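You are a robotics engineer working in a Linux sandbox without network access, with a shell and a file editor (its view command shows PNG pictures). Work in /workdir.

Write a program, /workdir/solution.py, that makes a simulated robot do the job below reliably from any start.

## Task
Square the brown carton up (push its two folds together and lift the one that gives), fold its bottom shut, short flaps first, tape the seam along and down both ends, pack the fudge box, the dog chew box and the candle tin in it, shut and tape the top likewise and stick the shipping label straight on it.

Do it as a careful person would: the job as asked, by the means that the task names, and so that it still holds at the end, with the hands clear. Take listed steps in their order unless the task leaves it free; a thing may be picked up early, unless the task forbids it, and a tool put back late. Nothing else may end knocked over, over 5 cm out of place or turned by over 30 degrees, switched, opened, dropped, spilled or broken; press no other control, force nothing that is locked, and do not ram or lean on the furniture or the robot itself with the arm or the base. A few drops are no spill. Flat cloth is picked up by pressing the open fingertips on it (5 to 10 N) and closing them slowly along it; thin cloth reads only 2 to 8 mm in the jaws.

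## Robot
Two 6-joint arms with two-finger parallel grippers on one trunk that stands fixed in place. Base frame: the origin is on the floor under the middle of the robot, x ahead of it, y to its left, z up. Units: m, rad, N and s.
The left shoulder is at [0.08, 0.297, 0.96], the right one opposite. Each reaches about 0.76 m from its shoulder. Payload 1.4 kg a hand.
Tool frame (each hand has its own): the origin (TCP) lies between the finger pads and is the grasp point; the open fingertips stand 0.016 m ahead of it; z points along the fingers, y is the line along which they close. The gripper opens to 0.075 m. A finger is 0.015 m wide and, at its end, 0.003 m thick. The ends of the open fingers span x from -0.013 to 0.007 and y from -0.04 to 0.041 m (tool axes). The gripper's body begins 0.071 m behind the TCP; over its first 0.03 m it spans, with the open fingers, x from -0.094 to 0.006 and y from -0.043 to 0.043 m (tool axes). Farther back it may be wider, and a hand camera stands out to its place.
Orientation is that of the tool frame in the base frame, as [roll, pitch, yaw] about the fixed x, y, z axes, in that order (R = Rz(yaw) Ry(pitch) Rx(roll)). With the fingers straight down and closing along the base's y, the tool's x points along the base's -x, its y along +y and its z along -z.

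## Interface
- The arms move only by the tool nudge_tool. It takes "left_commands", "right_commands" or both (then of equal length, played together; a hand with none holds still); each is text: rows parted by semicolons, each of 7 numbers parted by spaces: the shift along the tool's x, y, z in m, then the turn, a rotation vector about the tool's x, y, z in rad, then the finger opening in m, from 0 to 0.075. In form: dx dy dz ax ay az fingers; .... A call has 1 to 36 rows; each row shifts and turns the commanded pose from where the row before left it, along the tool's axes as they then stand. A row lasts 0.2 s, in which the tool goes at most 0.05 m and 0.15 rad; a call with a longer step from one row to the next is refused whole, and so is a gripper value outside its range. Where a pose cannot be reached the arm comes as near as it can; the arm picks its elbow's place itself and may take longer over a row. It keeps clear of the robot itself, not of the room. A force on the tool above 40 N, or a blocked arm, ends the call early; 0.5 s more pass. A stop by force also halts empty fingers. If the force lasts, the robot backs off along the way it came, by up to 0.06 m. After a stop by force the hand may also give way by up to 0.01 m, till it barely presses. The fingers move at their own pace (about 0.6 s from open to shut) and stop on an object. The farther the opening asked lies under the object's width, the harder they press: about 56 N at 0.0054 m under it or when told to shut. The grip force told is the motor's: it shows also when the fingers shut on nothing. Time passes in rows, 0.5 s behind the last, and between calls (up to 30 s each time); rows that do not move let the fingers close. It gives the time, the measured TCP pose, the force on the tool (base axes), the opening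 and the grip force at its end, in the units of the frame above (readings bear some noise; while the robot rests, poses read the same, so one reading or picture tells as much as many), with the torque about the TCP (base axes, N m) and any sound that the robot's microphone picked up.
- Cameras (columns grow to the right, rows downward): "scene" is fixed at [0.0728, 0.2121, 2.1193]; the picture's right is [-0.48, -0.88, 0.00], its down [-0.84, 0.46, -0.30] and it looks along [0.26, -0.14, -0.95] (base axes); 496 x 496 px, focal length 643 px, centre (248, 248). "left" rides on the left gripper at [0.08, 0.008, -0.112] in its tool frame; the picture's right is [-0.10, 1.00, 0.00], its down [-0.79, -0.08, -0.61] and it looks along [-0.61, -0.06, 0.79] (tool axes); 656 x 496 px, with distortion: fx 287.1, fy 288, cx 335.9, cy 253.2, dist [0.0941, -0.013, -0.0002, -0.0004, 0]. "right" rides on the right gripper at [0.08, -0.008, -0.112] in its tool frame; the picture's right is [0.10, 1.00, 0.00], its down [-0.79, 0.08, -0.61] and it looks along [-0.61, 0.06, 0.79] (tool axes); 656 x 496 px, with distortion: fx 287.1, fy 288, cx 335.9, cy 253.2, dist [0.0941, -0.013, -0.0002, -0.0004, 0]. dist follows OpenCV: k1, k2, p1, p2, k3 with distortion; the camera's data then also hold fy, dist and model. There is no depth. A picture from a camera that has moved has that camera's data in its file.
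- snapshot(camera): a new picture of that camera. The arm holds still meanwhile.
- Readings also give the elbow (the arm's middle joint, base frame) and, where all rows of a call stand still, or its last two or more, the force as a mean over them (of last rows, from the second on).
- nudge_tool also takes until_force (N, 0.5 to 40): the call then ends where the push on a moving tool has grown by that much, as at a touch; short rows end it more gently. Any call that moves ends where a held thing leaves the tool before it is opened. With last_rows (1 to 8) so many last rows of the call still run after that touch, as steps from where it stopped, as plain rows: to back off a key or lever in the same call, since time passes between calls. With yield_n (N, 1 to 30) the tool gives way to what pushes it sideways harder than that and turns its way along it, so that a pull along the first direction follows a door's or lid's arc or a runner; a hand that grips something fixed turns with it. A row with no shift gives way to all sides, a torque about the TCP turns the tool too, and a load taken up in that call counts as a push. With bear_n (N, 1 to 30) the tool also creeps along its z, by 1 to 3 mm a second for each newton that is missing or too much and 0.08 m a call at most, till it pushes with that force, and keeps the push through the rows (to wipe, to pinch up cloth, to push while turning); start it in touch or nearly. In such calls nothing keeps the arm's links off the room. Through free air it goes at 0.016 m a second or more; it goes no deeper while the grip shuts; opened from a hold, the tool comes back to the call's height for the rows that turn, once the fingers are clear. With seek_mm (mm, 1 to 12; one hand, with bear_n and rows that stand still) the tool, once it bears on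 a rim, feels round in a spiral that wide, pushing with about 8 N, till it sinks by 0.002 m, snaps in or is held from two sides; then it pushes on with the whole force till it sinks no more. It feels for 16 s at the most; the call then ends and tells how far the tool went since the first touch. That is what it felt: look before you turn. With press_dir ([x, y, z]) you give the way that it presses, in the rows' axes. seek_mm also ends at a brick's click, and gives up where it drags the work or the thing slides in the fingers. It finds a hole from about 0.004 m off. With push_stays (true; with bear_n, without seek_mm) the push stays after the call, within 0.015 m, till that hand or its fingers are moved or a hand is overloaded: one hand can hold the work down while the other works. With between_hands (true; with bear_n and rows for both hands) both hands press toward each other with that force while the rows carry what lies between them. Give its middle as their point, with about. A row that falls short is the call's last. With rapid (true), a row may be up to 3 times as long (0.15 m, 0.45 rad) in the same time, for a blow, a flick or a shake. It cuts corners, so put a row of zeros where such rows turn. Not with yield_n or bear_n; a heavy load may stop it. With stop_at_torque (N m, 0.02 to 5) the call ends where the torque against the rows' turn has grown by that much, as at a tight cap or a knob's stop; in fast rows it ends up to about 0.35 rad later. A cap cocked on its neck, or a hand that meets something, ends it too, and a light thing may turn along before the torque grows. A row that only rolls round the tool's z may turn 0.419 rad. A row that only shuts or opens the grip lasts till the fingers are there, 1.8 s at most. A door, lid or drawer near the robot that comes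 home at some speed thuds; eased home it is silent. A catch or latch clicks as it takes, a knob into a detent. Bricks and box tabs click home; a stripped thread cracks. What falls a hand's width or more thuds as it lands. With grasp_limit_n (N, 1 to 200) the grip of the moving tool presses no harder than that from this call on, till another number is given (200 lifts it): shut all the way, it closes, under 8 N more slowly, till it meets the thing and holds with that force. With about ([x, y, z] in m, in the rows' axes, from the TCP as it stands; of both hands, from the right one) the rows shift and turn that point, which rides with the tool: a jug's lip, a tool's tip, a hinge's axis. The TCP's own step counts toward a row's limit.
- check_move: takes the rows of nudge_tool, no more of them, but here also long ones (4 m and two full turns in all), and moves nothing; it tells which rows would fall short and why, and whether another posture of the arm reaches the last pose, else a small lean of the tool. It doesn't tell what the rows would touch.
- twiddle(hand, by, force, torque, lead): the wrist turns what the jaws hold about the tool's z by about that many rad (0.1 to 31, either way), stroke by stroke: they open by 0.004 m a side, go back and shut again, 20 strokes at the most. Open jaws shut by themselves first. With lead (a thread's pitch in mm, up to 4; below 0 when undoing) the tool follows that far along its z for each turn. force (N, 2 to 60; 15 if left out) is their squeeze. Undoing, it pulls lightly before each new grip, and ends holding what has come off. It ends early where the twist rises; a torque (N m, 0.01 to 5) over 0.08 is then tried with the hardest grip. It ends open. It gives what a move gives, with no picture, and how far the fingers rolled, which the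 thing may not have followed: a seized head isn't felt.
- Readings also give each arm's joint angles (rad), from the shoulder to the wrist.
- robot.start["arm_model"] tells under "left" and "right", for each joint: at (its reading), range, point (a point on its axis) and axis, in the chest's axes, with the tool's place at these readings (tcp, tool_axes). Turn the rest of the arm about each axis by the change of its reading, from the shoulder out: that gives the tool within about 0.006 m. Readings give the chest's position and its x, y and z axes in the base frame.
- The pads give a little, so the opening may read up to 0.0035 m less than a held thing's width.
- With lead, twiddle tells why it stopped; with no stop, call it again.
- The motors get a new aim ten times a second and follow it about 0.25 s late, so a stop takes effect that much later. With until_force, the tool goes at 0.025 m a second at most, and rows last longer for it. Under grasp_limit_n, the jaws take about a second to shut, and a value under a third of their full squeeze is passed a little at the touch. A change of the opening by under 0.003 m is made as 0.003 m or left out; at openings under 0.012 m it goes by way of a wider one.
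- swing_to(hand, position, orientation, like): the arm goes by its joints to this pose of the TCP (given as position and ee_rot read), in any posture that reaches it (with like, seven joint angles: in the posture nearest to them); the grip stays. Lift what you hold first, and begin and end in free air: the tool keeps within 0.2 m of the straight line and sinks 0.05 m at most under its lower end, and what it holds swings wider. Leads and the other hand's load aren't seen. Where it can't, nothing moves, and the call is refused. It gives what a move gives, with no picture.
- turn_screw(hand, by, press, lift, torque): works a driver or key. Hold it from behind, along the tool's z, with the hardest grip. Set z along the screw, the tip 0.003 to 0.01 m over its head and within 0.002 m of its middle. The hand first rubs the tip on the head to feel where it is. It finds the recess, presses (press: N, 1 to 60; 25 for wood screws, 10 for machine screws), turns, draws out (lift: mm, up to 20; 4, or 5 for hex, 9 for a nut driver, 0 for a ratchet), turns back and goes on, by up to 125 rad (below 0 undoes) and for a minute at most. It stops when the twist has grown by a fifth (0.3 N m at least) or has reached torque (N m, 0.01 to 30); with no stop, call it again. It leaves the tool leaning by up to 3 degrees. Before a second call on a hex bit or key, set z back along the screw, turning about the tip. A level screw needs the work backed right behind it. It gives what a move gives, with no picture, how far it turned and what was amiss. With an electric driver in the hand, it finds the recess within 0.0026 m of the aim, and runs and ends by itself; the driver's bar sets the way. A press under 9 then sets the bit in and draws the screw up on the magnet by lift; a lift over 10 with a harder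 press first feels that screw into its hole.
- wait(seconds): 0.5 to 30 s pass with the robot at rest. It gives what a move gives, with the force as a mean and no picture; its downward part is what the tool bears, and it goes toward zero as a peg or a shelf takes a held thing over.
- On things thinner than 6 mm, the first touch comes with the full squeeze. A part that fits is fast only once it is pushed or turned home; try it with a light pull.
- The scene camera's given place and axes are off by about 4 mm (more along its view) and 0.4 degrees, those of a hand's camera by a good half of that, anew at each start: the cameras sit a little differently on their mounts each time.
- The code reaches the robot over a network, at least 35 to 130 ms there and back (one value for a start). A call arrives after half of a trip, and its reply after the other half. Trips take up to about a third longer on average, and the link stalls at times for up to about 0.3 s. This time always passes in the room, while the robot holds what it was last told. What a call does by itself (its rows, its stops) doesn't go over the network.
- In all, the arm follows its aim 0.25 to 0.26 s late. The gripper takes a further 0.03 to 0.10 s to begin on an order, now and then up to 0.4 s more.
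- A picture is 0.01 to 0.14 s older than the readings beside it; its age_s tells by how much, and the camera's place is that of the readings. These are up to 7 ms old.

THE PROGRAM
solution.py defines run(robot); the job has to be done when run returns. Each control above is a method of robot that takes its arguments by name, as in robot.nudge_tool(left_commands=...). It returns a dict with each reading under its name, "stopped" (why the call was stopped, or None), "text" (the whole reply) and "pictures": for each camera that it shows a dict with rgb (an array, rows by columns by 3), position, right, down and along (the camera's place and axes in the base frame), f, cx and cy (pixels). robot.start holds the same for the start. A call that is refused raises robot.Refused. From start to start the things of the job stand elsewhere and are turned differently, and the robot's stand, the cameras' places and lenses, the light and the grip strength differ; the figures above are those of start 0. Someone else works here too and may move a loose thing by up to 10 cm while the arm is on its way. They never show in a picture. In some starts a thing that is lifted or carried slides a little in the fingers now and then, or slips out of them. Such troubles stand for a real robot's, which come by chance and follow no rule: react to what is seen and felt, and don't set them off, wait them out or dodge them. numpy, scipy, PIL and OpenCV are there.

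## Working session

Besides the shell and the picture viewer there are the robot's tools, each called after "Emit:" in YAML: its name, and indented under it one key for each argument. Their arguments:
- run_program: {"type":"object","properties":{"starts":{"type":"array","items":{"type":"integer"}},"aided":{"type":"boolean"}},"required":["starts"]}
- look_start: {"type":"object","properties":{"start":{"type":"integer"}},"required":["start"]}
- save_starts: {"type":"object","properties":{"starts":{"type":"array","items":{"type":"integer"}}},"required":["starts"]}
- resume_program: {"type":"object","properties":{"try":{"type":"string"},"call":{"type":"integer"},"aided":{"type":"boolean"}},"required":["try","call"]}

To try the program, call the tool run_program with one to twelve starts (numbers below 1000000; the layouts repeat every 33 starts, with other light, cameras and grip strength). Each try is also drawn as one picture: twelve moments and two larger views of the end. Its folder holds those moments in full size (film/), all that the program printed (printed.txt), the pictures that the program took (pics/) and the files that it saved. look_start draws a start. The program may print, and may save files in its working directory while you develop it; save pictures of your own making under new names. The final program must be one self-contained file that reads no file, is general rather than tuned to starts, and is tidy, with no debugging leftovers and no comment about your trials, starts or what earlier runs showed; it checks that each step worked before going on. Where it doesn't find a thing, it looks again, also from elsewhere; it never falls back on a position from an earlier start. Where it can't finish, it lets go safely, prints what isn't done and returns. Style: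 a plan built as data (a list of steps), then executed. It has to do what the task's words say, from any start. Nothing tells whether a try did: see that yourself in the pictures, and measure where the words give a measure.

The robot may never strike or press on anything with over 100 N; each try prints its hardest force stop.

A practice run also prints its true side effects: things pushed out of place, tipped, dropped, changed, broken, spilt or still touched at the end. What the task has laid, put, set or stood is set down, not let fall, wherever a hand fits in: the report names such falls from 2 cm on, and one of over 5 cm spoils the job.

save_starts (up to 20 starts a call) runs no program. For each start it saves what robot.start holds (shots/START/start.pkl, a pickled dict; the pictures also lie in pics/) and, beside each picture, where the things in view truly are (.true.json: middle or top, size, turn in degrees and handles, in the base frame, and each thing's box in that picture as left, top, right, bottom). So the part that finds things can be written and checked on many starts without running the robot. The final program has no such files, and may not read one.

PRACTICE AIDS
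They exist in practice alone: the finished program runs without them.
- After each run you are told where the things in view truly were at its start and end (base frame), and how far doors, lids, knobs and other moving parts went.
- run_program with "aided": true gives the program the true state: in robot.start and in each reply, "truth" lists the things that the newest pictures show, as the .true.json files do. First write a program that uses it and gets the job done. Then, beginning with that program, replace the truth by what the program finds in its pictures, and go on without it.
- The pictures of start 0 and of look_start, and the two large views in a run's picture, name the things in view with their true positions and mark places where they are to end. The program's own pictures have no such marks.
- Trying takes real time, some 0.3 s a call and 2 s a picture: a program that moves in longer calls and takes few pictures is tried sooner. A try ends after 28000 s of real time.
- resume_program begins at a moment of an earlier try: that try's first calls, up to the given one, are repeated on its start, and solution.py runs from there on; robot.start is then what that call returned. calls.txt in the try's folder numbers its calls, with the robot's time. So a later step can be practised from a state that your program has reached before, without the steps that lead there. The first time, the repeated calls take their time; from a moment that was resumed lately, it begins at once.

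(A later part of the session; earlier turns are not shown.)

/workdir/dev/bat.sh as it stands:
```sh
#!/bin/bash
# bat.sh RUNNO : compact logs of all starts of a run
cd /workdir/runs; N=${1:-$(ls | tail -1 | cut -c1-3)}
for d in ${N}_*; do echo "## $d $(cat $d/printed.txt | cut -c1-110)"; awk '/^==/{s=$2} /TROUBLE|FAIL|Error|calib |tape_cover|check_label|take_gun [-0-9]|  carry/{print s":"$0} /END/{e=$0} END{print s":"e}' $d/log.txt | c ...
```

```bash
cd /workdir; dev/bat.sh 097 130 | grep -v "  carry\|take_gun\|calib"
```

```text
## 097_start15 Stopped, since the tape covers only [0. 1. 1.] of right end, seam and left end. Not done: tape the bottom; tur
2:  TROUBLE a move was cut short: stopped in row 1 (right hand): the arm was blocked (hand on something outside); the commanded po
2:  #9 carton FAIL 528,-159,0 s0.32 d0.8 err 1,4,0
9:  tape_cover [0. 1. 1.]
9:  TROUBLE the tape covers only [0. 1. 1.] of right end, seam and left end
9:  tape_cover [0. 1. 1.]
9:  TROUBLE the tape covers only [0. 1. 1.] of right end, seam and left end
9:  tape_cover [0. 1. 1.]
9:  TROUBLE the tape covers only [0. 1. 1.] of right end, seam and left end
9:   337 END t656 cpu8
## 097_start16 Stopped, since a move was cut short: stopped in row 8 (right hand): the held thing left the tool; the commande
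9:  tape_cover [0. 1. 1.]
9:  TROUBLE the tape covers only [0. 1. 1.] of right end, seam and left end
9:  tape_cover [0. 1. 1.]
9:  TROUBLE the tape covers only [0. 1. 1.] of right end, seam and left end
9:  TROUBLE a move was cut short: stopped in row 8 (right hand): the held thing left the tool; the commanded pose is now the measu
9:   269 END t526 cpu7
## 097_start17 Stopped, since the tape covers only [0. 1. 1.] of right end, seam and left end. Not done: tape the bottom; tur
9:  tape_cover [0. 1. 1.]
9:  TROUBLE the tape covers only [0. 1. 1.] of right end, seam and left end
9:  tape_cover [0. 1. 1.]
9:  TROUBLE the tape covers only [0. 1. 1.] of right end, seam and left end
9:  tape_cover [0. 1. 1.]
9:  TROUBLE the tape covers only [0. 1. 1.] of right end, seam and left end
9:   304 END t601 cpu8
## 097_start18 Stopped, since the tape covers only [0. 1. 1.] of right end, seam and left end. Not done: tape the bottom; tur
9:  tape_cover [0. 1. 1.]
9:  TROUBLE the tape covers only [0. 1. 1.] of right end, seam and left end
9:  tape_cover [0. 1. 1.]
9:  TROUBLE the tape covers only [0. 1. 1.] of right end, seam and left end
9:  tape_cover [0. 1. 1.]
9:  TROUBLE the tape covers only [0. 1. 1.] of right end, seam and left end
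9:   313 END t627 cpu9
## 097_start19 Stopped, since a move was cut short: stopped in row 4 (right hand): the arm was blocked (hand on something out
2:  TROUBLE a move was cut short: stopped in row 2 (right hand): the arm was blocked (hand on something outside); the commanded po
2:  TROUBLE a move was cut short: stopped in row 3 (right hand): the arm was blocked (hand on something outside); the commanded po
2:  TROUBLE a move was cut short: stopped in row 4 (right hand): the arm was blocked (hand on something outside); the commanded po
2:   111 END t175 cpu3
## 097_start20 Stopped, since the tape covers only [0. 1. 1.] of right end, seam and left end. Not done: tape the bottom; tur
9:  tape_cover [0. 1. 1.]
9:  TROUBLE the tape covers only [0. 1. 1.] of right end, seam and left end
9:  tape_cover [0. 1. 1.]
9:  TROUBLE the tape covers only [0. 1. 1.] of right end, seam and left end
9:  tape_cover [0. 1. 1.]
9:  TROUBLE the tape covers only [0. 1. 1.] of right end, seam and left end
9:   302 END t599 cpu8
## 097_start21 Stopped, since the tape covers only [0. 1. 1.] of right end, seam and left end. Not done: tape the bottom; tur
9:  tape_cover [0. 1. 1.]
9:  TROUBLE the tape covers only [0. 1. 1.] of right end, seam and left end
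9:  tape_cover [0. 1. 1.]
9:  TROUBLE the tape covers only [0. 1. 1.] of right end, seam and left end
9:  tape_cover [0. 1. 1.]
9:  TROUBLE the tape covers only [0. 1. 1.] of right end, seam and left end
9:   311 END t629 cpu9
## 097_start22 Stopped, since the tape covers only [0. 1. 1.] of right end, seam and left end. Not done: tape the bottom; tur
9:  tape_cover [0. 1. 1.]
9:  TROUBLE the tape covers only [0. 1. 1.] of right end, seam and left end
9:  tape_cover [0. 1. 1.]
9:  TROUBLE the tape covers only [0. 1. 1.] of right end, seam and left end
9:  tape_cover [0. 1. 1.]
9:  TROUBLE the tape covers only [0. 1. 1.] of right end, seam and left end
9:   304 END t630 cpu8
## 097_start23 Stopped, since the tape covers only [0. 1. 1.] of right end, seam and left end. Not done: tape the bottom; tur
9:  tape_cover [0. 1. 1.]
9:  TROUBLE the tape covers only [0. 1. 1.] of right end, seam and left end
9:  tape_cover [0. 1. 1.]
9:  TROUBLE the tape covers only [0. 1. 1.] of right end, seam and left end
9:  tape_cover [0. 1. 1.]
9:  TROUBLE the tape covers only [0. 1. 1.] of right end, seam and left end
9:   312 END t641 cpu9
## 097_start24 Stopped, since the near flap jams. Not done: fold the long bottom flaps; press them flat; turn the carton for 
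6:  TROUBLE the near flap jams
6:  #12 carton FAIL 594,-104,-51,94,60,-1,62,-3 s0.03 d2.3 err 251,-615,-135,5,3,5,3,-2
6:  #13 carton FAIL 668,-537,-68,21,60,0,63,-1 s0.29 d8.7 err 325,-1048,-152,-68,3,6,3,0
6:  #14 carton FAIL 447,-301,-18,173,50,3,63,-2 s0.11 d5.4 err 104,-813,-102,84,-7,9,3,-1
6:  TROUBLE the carton is not as expected
6:   115 END t204 cpu2
## 097_start26 Stopped, since the tape covers only [0. 1. 1.] of right end, seam and left end. Not done: tape the bottom; tur
9:  tape_cover [0. 1. 1.]
9:  TROUBLE the tape covers only [0. 1. 1.] of right end, seam and left end
9:  tape_cover [0. 1. 1.]
9:  TROUBLE the tape covers only [0. 1. 1.] of right end, seam and left end
9:  tape_cover [0. 1. 1.]
9:  TROUBLE the tape covers only [0. 1. 1.] of right end, seam and left end
9:   319 END t638 cpu8
## 097_start29 Stopped, since the tape covers only [0. 1. 1.] of right end, seam and left end. Not done: tape the bottom; tur
9:  tape_cover [0. 1. 1.]
9:  TROUBLE the tape covers only [0. 1. 1.] of right end, seam and left end
9:  tape_cover [0. 1. 1.]
9:  TROUBLE the tape covers only [0. 1. 1.] of right end, seam and left end
9:  tape_cover [0. 1. 1.]
9:  TROUBLE the tape covers only [0. 1. 1.] of right end, seam and left end
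9:   313 END t621 cpu9
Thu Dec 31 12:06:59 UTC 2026
```

```bash
cd /workdir && ls && wc -l src/*.py
```

```text
L
__pycache__
dev
pics
runs
shots
solution.py
src
src_087
src_093
start0
v
  220 src/a_kin.py
  139 src/b_rig.py
  325 src/c_see.py
  185 src/d_bench.py
  310 src/e_carton.py
  260 src/f_goods.py
  178 src/g_tape.py
   77 src/h_plan.py
 1694 total
```

```bash
cd /workdir && cat src/g_tape.py
```

```text
from f_goods import *

# ---------------------------------------------------------------- taping and labelling
# A stage of the tape gun's way: its speed (m a row), and points with the roller's place along the seam and
# above the top, the gun's tilt, and the force of the carton on the roller along the seam and upward.

TAPE_ON = [(0.02, [(-0.17, -0.042, -20, 0, 0)]),
           (0.008, [(-0.135, -0.042, -20, 0, 0), (-0.135, -0.042, -20, -5, 0)])]
TAPE_UP = [(-0.135, z, -20 + 120 * (z + 0.03), -5, 0) for z in (-0.028, -0.015, -0.005, 0.003, 0.01, 0.017, 0.024)]
TAPE_OVER = [(0.006, [(-0.113, 0.0125, -7, -1, 3), (-0.104, 0.0125, 0, 0, 5)]),
             (0.008, [(-0.05, 0.0125, 5, 0, 5)])]
TAPE_OFF = [(0.008, [(0.03, 0.0125, 15, -0.5, 5), (0.08, 0.0125, 38, -0.5, 5)]),
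            (0.007, [(0.11, 0.0125, 44, 0, 5)]),
            (0.005, [(0.122, 0.0125, 48, 0, 4), (0.14, 0.01, 52, 0, 2.5)]),
            (0.008, [(0.14, -0.008, 52, 0, 0), (0.135, -0.012, 52, 5, 0)]),
            (0.008, [(0.135, -0.025, 52, 5, 0)]),
            (0.008, [(0.135, -0.045, 52, 5, 0)]),
            (0.008, [(0.135, -0.045, 36, 4, 0)]),
            (0.015, [(0.145, -0.045, 34, 0, 0), (0.17, -0.04, 30, 0, 0), (0.19, 0, 20, 0, 0), (0.17, 0.06, 10, 0, 0)]),
            (0.025, [(0, 0.06, 0, 0, 0), (-0.2, 0.05, -5, 0, 0)])]


def ready_gun(bench):
    """Turns the tape gun on the board so that it can be taken for taping."""
    if bench.gun_home is None:
        bench.gun_home = bench.place(GUN).copy()
    if best_grasp(bench, GUN, [TAPING_GRASP], bench.place(GUN)) is None:
        carry(bench, GUN, MOVING_GRASPS, gun_berth(bench, bench.gun_home))


def take_gun(bench):
    """Lifts the tape gun, turns it nose down and looks how it sits in the fingers."""
    rig = bench.rig
    H = pick(bench, GUN, [TAPING_GRASP])
    rig.move(step=0.02, right=shifted(rig.aimed("right"), UP * 0.15))
    rig.move(turn=5.7, rest=3, right=loaded(bench, GUN_READY))
    check_held(bench)
    views, T = bench.look("right", "scene"), rig.at("right")

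    def shape(x):
        return {"red": [carried(T @ twist(x) @ inverse(H), piece) for piece in THINGS[GUN].pieces]}
    x = climb(views, shape, np.zeros(6), [0.004, 0, 0.004, 0, 0.05, 0])
    fit = refine(views, shape, x, [0.006, 0.001, 0.004, 0.01, 0.1, 0.01], mean=np.zeros(6))
    bench.held = bench.held._replace(grasp=H @ inverse(twist(fit.x)))
    if fit.support < WELL_SEEN or abs(fit.x[4]) > 0.35:
        raise Trouble("the tape gun sits askew in the fingers")


def return_gun(bench):
    carry(bench, GUN, MOVING_GRASPS, bench.gun_home)


def hold_shut(bench):
    """Presses both long flaps down with the open left fingers, one on each."""
    rig, C = bench.rig, frame(bench.carton, bench.shape.hinge + 0.002)

    def hand(height, force):
        return rig.pushing("left", C @ tip([0, 0.07, height], dipped(-Y, 62), x=Y), -UP * force)
    bench.travel({"left": OPEN}, left=hand(0.11, 0))
    rig.move(rest=1, left=hand(0.075, 0))
    rig.move(step=0.015, left=[hand(0.04, 2), hand(0.025, 6)])
    rig.move(step=0.008, rest=2, jaws={"left": 0.055}, left=hand(0, 16))
    if rig.fingertips("left")[2] > C[2, 3] + 0.012:
        raise Trouble("the long flaps do not go flat")
    bench.carton[4:] = 90, 86, 90, 86
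    bench.find_carton(["right"], steps=(0.008, 0.008, 4, 0, 0, 0, 0, 0))


def tape_seam(bench):
    """Rolls one strip up the right end, along the seam and down the left end, while the left hand steadies."""
    rig = bench.rig
    slide(bench, "taping")
    ready_gun(bench)
    hold_shut(bench)
    take_gun(bench)
    C = frame(bench.carton, bench.shape.hinge + 0.002)
    beside = tip(carried(C, [0.062, 0.05, 0]), dipped(level(-100), 33), x=level(80))

    def gun(y, z, tilt, along, up):
        return loaded(bench, C @ rolling(y, z, tilt), C[:3, :3] @ [0, along, up])

    def steadying(along):
        return rig.pushing("left", beside, C[:3, :3] @ [0, 0.7 * max(along, 0), -14])

    def roller():
        return carried(inverse(C) @ rig.at("right") @ inverse(bench.held.grasp), ROLLER)
    for speed, points in TAPE_ON:
        rig.move(step=speed, rest=1, right=[gun(*point) for point in points])
    wall = roller()[1]
    for point in TAPE_UP:
        rig.move(step=0.008, rest=1, right=gun(*point))
        if roller()[1] > wall + 0.012 and roller()[2] > 0:
            break
    for speed, points in TAPE_OVER:
        rig.move(step=speed, rest=1, right=[gun(*point) for point in points])
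        if roller()[2] < 0:
            raise Trouble("the roller does not come over the edge")
    rig.move(left=[shifted(rig.at("left"), UP * 0.03), shifted(beside, UP * 0.04)])
    rig.move(step=0.012, rest=1, jaws={"left": 0}, left=steadying(0))
    for speed, points in TAPE_OFF:
        rig.move(step=speed, rest=1, right=[gun(*point) for point in points], left=[steadying(point[3]) for point in points])
    rig.move(step=0.02, left=[rig.at("left"), shifted(rig.at("left"), UP * 0.06)])
    put_back(bench)
    bench.carton[4:] = 90
    covered = tape_cover(bench, bench.find_carton(steps=(0.008, 0.008, 4, 0, 0, 10, 0, 10)))
    if min(covered) < 0.75:
        raise Trouble("the tape covers only %s of right end, seam and left end" % np.round(covered, 2))


def tape_cover(bench, views):
    """The shares of the right end's top 3 cm, the seam and the left end's top 3 cm that show tape."""
    C = frame(bench.carton, bench.shape.hinge + 0.002)
    down = np.outer(np.linspace(-0.03, -0.004, 8), UP)
    stretches = [(down - HALF_LENGTH * Y, -Y), (np.outer(np.linspace(-0.115, 0.115, 40), Y), UP), (down + HALF_LENGTH * Y, Y)]
    shares = []
    for points, normal in stretches:
        votes = np.zeros(len(points))
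        for view in views:
            facing = unit(carried(inverse(C), view.place[:3, 3]) - points.mean(0)) @ normal
            pixels = view.project(carried(C, points[:, None] + np.outer([-0.06, -0.012, 0.012, 0.06], X)))
            redness = view.read(view.tint, pixels)[..., 0]
            taped = redness[:, 1:3].max(axis=1) > redness[:, [0, 3]].mean(axis=1) + 0.06
            votes += (facing > 0.2) * facing * view.read(view.free, pixels).all(axis=1) * np.where(taped, 1, -1)
        shares.append(np.mean(votes[votes != 0] > 0) if votes.any() else 0.0)
    return shares


def stick_label(bench):
    """Peels the label off by its free end, lays it along the far flap and presses it on."""
    rig = bench.rig
    bench.park("right")
    bench.find(LABEL)
    F = frame(bench.places[LABEL], 0.075)
    T = tip([-0.041, 0, -0.003], dipped(X, 18), y=-UP)
    ready = F @ shifted(T, [-0.035, 0, 0.008])
    bench.travel({"left": 0.03}, left=F @ shifted(T, [-0.06, 0, 0.1]))
    rig.move(rest=1, left=ready)
    rig.settle("left", ready)
    corrected = rig.settle("left", ready)
    rig.move(step=0.01, rest=1, left=corrected(F @ T))
    rig.grip(200, left=0)
    rig.move(step=0.005, rest=1, left=corrected(F @ shifted(T, [-0.005, 0, 0.015])))
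    rig.move(step=0.012, left=[corrected(F @ shifted(T, d)) for d in ([-0.03, 0, 0.06], [-0.05, 0, 0.13])])
    view, = bench.look("left")
    if view.share("white", carried(F, box(np.linspace(-0.05, 0.05, 11), np.linspace(-0.03, 0.03, 7), [0]))) > 0.4:
        raise Trouble("the label stays on its feeder")
    M = frame(bench.carton, UPRIGHT + 0.0025) @ pose([0.04, 0, 0])

    def laying(height):
        return M @ tip([0, np.sqrt(0.098 ** 2 - min(height, 0.056) ** 2) - 0.057, height + 0.003], dipped(-Y, 18), y=-UP)

    def presser(x, y, height, force=0.0):
        return rig.pushing("right", tip(carried(M, [x, y, height]), dipped(Y, 60), x=-Y), -UP * force)
    rig.move(rest=1, left=[shifted(laying(0.12), 0.03 * M[:3, 1]), laying(0.075)])
    corrected = rig.settle("left", laying(0.075))
    for heights in ((0.056, 0.045, 0.03), (0.015, 0)):
        rig.move(step=0.006, rest=1, left=[corrected(laying(height)) for height in heights])
    bench.travel({"right": 0}, right=presser(0, -0.02, 0.03))
    rig.move(step=0.008, rest=1, right=presser(0, -0.02, 0, 6))
    rig.grip(left=0.012)
    rig.move(step=0.008, left=[shifted(rig.aimed("left"), M[:3, :3] @ d) for d in ([0, 0.03, 0.006], [0, 0.08, 0.03])])
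    bench.park("left")
    last = 0, -0.02
    for spot in [(-0.02, -0.04), (0.02, -0.04), (0.02, 0), (-0.02, 0), (-0.02, 0.04), (0.02, 0.04)]:
        rig.move(step=0.015, rest=1, right=[presser(*last, 0.012), presser(*spot, 0.012), presser(*spot, 0, 6)])
        last = spot
    rig.move(step=0.02, right=presser(*last, 0.06))
    check_label(bench, M)


def check_label(bench, M):
    def shape(x):
        return {"white": [carried(frame(x, UPRIGHT + 0.003 - 0.075), LABEL_FACE)]}
    views = bench.find_carton(steps=(0.008, 0.008, 4, 0, 0, 0, 0, 0))
    x = climb(views, shape, np.r_[M[:2, 3], bench.carton[2] + 90], [0.01, 0.01, 6])
    fit = refine(views, shape, x, [0.02, 0.02, 10])
    if fit.support < WELL_SEEN or abs(wrap(fit.x[2] - bench.carton[2], 90)) > 6:
        raise Trouble("the label does not lie straight on the carton")
```

```bash
cd /workdir && cat src/a_kin.py src/b_rig.py
```

```text
"""Sets up a flat carton, packs three goods in it, tapes it shut and labels it.

The cameras and arms are first calibrated on the flat carton. After that every step looks at
its work, does it and checks the result. Lengths are in metres, angles in degrees (joints: rad).
"""
import copy
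import itertools
from collections import namedtuple

import cv2
import numpy as np
from scipy.optimize import least_squares, nnls
from scipy.spatial.transform import Rotation

HANDS = ("left", "right")
SIDE = {"left": 1, "right": -1}
X, Y, UP = np.eye(3)
BOARD = 0.748


class Trouble(Exception):
    """A step did not go as it should."""


# ---------------------------------------------------------------- geometry

def cos(angle):
    return np.cos(np.radians(angle))


def sin(angle):
    return np.sin(np.radians(angle))


def wrap(angle, period=360):
    return (angle + period / 2) % period - period / 2


def unit(v):
    return np.asarray(v, float) / np.linalg.norm(v)


def level(heading):
    return np.array([cos(heading), sin(heading), 0.0])


def heading_of(v):
    return np.degrees(np.arctan2(v[1], v[0]))


def dipped(direction, pitch):
    return direction * cos(pitch) - UP * sin(pitch)


def rot(axis, angle):
    x, y, z = unit(axis)
    K = np.array([[0, -z, y], [z, 0, -x], [-y, x, 0]])
    return np.eye(3) + sin(angle) * K + (1 - cos(angle)) * K @ K


def rotvec(R):
    return cv2.Rodrigues(np.ascontiguousarray(R))[0].ravel() if np.trace(R) < 2.999 else \
        np.array([R[2, 1] - R[1, 2], R[0, 2] - R[2, 0], R[1, 0] - R[0, 1]]) / 2


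def pose(p, R=np.eye(3)):
    T = np.eye(4)
    T[:3, :3], T[:3, 3] = R, p
    return T


def twist(d):
    return pose(d[:3], cv2.Rodrigues(np.array(d[3:], float))[0])


def untwist(T):
    return np.r_[T[:3, 3], rotvec(T[:3, :3])]


def inverse(T):
    return pose(-T[:3, 3] @ T[:3, :3], T[:3, :3].T)


def carried(T, points):
    return np.asarray(points) @ T[:3, :3].T + T[:3, 3]


def shifted(T, d):
    return pose(T[:3, 3] + d, T[:3, :3])


def between(A, B, share):
    d = untwist(inverse(A) @ B)
    return A @ twist(d * share)


def gap(A, B):
    d = untwist(inverse(A) @ B)
    return np.linalg.norm(d[:3]), np.degrees(np.linalg.norm(d[3:]))


def axes(z, x=None, y=None):
    """A tool orientation from the fingers' direction and a hint for its x or its y axis."""
    z = unit(z)
    x = unit(np.cross(np.cross(z, x) if y is None else y, z))
    return np.column_stack([x, np.cross(z, x), z])


def tip(point, z, x=None, y=None):
    """The tool pose that has the fingertips at this point and the fingers along z."""
    return pose(point - 0.016 * unit(z), axes(z, x, y))


def aim(eye, target, side=-UP):
    """The tool pose whose camera at eye sees the target above the fingers."""
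    R = axes(target - eye, x=side) @ rot(Y, 14)
    return pose(eye - R @ [0.08, 0, -0.112], R)


def box(xs, ys, zs):
    return np.array(list(itertools.product(xs, ys, zs)), float)


def drum(x, y, radius, zs):
    return np.array([[x + radius * cos(a), y + radius * sin(a), z] for a in range(0, 360, 18) for z in zs])


def apart(A, B, enough=0.05):
    """The distance between two convex pieces, or `enough` if it is more."""
    if np.maximum(A.min(0) - B.max(0), B.min(0) - A.max(0)).max() > enough:
        return enough
    sums = np.repeat(np.eye(2), [len(A), len(B)], axis=1)
    return min(nnls(np.vstack([np.vstack([A - A[0], A[0] - B]).T, 30 * sums]), [0, 0, 0, 30, 30], maxiter=999)[1], enough)


def room(pieces, others):
    return min((apart(A, B) for A in pieces for B in others), default=0.05)


# ---------------------------------------------------------------- arms

JOINTS = [0, 1, 3, 4, 5, 6]
STIFFNESS = np.array([80, 80, 80, 20, 10, 10.0])
MARGINS = np.array([[0.035, 0.035, 0.33, 0.035, 0.035, 0.035], [-0.035] * 6])
SEEDS = [np.array([0, 0.7, 1.6, 0.4, 1.57, roll]) for roll in (0, -1.4, 1.4)]


class Arm:
    """The kinematics of one arm."""

    def __init__(self, start, hand):
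        model, chest = start["arm_model"][hand], np.array(start["chest position"])
        self.zero = np.array(model["at"])[JOINTS]
        self.low, self.high = np.array(model["range"])[JOINTS].T + MARGINS
        self.points = np.array(model["point"])[JOINTS] + chest
        self.axes = np.array([unit(model["axis"][j]) for j in JOINTS])
        self.tool = pose(model["tcp"] + chest, Rotation.from_matrix(np.transpose(model["tool_axes"])).as_matrix())

    def corrected(self, offsets, base):
        """The same arm with its joints' readings off by offsets and its base displaced."""
        arm = copy.copy(self)
        B = pose(self.points[0]) @ twist(base) @ pose(-self.points[0])
        arm.zero, arm.tool = self.zero - offsets, B @ self.tool
        arm.points, arm.axes = carried(B, self.points), self.axes @ B[:3, :3].T
        return arm

    def chain(self, q):
        """The tool's pose, and a point on each joint's axis and its direction."""
        R, t, points, directions = np.eye(3), np.zeros(3), [], []
        for p, axis, angle in zip(self.points, self.axes, q - self.zero):
            points.append(R @ p + t)
            directions.append(R @ axis)
            R = R @ cv2.Rodrigues(axis * angle)[0]
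            t = points[-1] - R @ p
        return pose(t, R) @ self.tool, np.array(points), np.array(directions)

    def fk(self, q):
        return self.chain(q)[0]

    def jacobian(self, q):
        T, points, directions = self.chain(q)
        return T, np.vstack([np.cross(directions, T[:3, 3] - points).T, directions.T])

    def ik(self, T, q, slack=0.0, lever=0.25):
        """Joint angles for a pose and their miss; lever weighs a radian against a metre."""
        low, high = self.low - slack, self.high + slack
        q, weight = np.clip(q, low, high), np.repeat([1, lever], 3)
        for _ in range(50):
            F, J = self.jacobian(q)
            error = np.r_[T[:3, 3] - F[:3, 3], rotvec(T[:3, :3] @ F[:3, :3].T)] * weight
            if np.linalg.norm(error) < 5e-5:
                break
            J = J * weight[:, None]
            dq = J.T @ error
            for _ in range(2):
                J[:, ((q <= low) & (dq < 0)) | ((q >= high) & (dq > 0))] = 0
                dq = np.linalg.solve(J.T @ J + 2e-5 * np.eye(6), J.T @ error)
            if np.abs(dq).max() < 1e-4:
                break
            q = np.clip(q + dq * min(1, 0.4 / np.abs(dq).max()), low, high)
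        return q, np.linalg.norm(error)

    def solve(self, T):
        """The best joint angles for a pose, wherever the arm is now, and their miss."""
        found = []
        for seed in SEEDS:
            found.append(self.ik(T, seed))
            if found[-1][1] < 3e-4:
                break
        return min(found, key=lambda f: f[1])

    def nearest(self, T, q):
        """Joint angles for the pose if it is in reach, else for its place with the tool leaning."""
        q, miss = self.ik(T, q)
        return q if miss < 3e-4 else self.ik(T, q, lever=0.02)[0]

    def ease(self, *poses):
        """The least room (rad) that the joints have in these poses; below zero out of reach."""
        solved = [self.solve(T) for T in poses]
        return min(min((q - self.low).min(), (self.high - q).min()) - 20 * miss for q, miss in solved)
from a_kin import *

OPEN = 0.075


class Rig:
    """Moves the hands along paths of true poses, in spite of the errors in the robot's readings."""

    def __init__(self, robot):
        self.robot, self.reply = robot, robot.start
        self.model = {h: Arm(robot.start, h) for h in HANDS}
        self.arm = dict(self.model)
        self.opening = {h: OPEN for h in HANDS}
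        self.goal, self.sent = {}, {}
        self.restart(*HANDS)

    def restart(self, *hands):
        """Lets the next moves begin where the hands are, not where they were told to be."""
        for h in hands:
            self.sent[h], self.goal[h] = self.reading(h), self.joints(h)

    def anchor(self, *hands):
        """Names the hands' poses outright, since rows only add to whatever pose the robot was holding."""
        for h in hands:
            turn = Rotation.from_matrix(self.sent[h][:3, :3]).as_euler("xyz")
            self.reply = self.robot.swing_to(hand=h, position=self.sent[h][:3, 3].tolist(), orientation=turn.tolist(),
                                             like=list(self.reply[h + "_joint angles"]))

    def reading(self, hand):
        turn = Rotation.from_euler("xyz", self.reply[hand + "_ee_rot"])
        return pose(self.reply[hand + "_position"], turn.as_matrix())

    def joints(self, hand):
        return self.model[hand].ik(self.reading(hand), np.array(self.reply[hand + "_joint angles"])[JOINTS], slack=0.35)[0]

    def nearest(self, hand, T, q):
        """Joint readings for the nearest pose that is in reach, both as it truly is and as it is read."""
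        model = self.model[hand]
        return self.arm[hand].nearest(model.fk(model.nearest(T, q)), q)

    def ease(self, hand, *poses):
        return min(self.model[hand].ease(*poses), self.arm[hand].ease(*poses))

    def at(self, hand):
        """Where the hand is."""
        return self.arm[hand].fk(self.joints(hand))

    def aimed(self, hand):
        """Where the hand was last told to be."""
        return self.arm[hand].fk(self.goal[hand])

    def fingertips(self, hand):
        return carried(self.at(hand), 0.016 * UP)

    def lag(self, hand):
        """How far the fingertips are held back from where they were told to be."""
        return np.linalg.norm(self.fingertips(hand) - carried(self.aimed(hand), 0.016 * UP))

    def width(self, hand):
        return self.reply[hand + "_width"]

    def braced(self, hand, T, *loads):
        """The pose to aim for so that the soft arm rests at T under these (point, force) loads."""
        arm = self.arm[hand]
        q = self.nearest(hand, T, arm.solve(T)[0])
        T, J = arm.jacobian(q)
        wrench = sum(np.r_[force, np.cross(point - T[:3, 3], force)] for point, force in loads)
        return arm.fk(q - J.T @ wrench / STIFFNESS)

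    def pushing(self, hand, T, force):
        """The pose to aim for so that the fingertips push at T with this force."""
        return self.braced(hand, T, (carried(T, 0.016 * UP), -force))

    def trace(self, paths, step, turn):
        """Joint angles, row by row, that take the hands through their paths in step."""
        rows = {h: [self.goal[h]] for h in paths}
        last = {h: self.aimed(h) for h in paths}
        for poses in zip(*paths.values()):
            gaps = [gap(last[h], T) for h, T in zip(paths, poses)]
            count = int(max(max(d / step, a / turn) for d, a in gaps)) + 1
            for h, T, (_, angle) in zip(paths, poses, gaps):
                arm, first = self.arm[h], rows[h][-1]
                final = arm.solve(T)[0] if angle > 40 else None
                for share in np.arange(1, count + 1) / count:
                    P, seed = between(last[h], T, share), rows[h][-1]
                    if final is not None:
                        seed = first + share * (final - first)
                        P[:3, :3] = (T if share == 1 else arm.fk(seed))[:3, :3]
                    rows[h].append(self.nearest(h, P, seed))
                last[h] = T
        k = 1
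        while k < len(rows[h]):
            if any(self.too_far(h, *rows[h][k - 1:k + 1]) for h in paths):
                for h in paths:
                    rows[h].insert(k, (rows[h][k - 1] + rows[h][k]) / 2)
            else:
                k += 1
        return {h: rows[h][1:] for h in paths}

    def too_far(self, hand, first, second):
        """Whether the step between two sets of joint angles is too long for one row."""
        distance, angle = gap(self.model[hand].fk(first), self.model[hand].fk(second))
        return distance > 0.048 or angle > 8.3 or np.abs(second - first).max() > 0.3

    def move(self, step=0.04, turn=7.8, jaws=None, rest=0, grasp_limit=None, **paths):
        """Takes each named hand through a pose or a list of poses; jaws sets their openings."""
        self.opening.update(jaws or {})
        rows = self.trace({h: p if isinstance(p, list) else [p] for h, p in paths.items()}, step, turn)
        rows = {h: np.array(r + r[-1:] * rest) for h, r in rows.items()}
        total = len(next(iter(rows.values())))
        for part in np.array_split(np.arange(total), (total + 35) // 36):
            call = {"grasp_limit_n": grasp_limit} if grasp_limit else {}
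            for h in rows:
                poses = [self.sent[h]] + [self.model[h].fk(q) for q in rows[h][part]]
                steps = [(*untwist(inverse(A) @ B), self.opening[h]) for A, B in zip(poses, poses[1:])]
                call[h + "_commands"] = ";".join(" ".join("%.6f" % v for v in row) for row in steps)
            self.reply = self.robot.nudge_tool(**call)
            for h in rows:
                self.sent[h], self.goal[h] = self.model[h].fk(rows[h][part[-1]]), rows[h][part[-1]]
            why = self.reply["stopped"] or next((v for k, v in self.reply.items() if "out of reach" in k), None)
            if why:
                self.restart(*rows)
                raise Trouble("a move was cut short: %s" % why)

    def grip(self, grasp_limit=None, **jaws):
        self.move(jaws=jaws, grasp_limit=grasp_limit, **{h: self.aimed(h) for h in jaws})

    def settle(self, hand, T):
        """Corrects the hand's sag at T; gives a function that corrects poses near it alike."""
        now, aimed = self.at(hand), self.aimed(hand)
        shift, turn = aimed[:3, 3] - now[:3, 3], aimed[:3, :3] @ now[:3, :3].T

        def corrected(P):
            return pose(P[:3, 3] + shift, turn @ P[:3, :3])
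        self.move(rest=1, **{hand: corrected(T)})
        return corrected

    def wait(self, seconds):
        self.reply = self.robot.wait(seconds=seconds)
```

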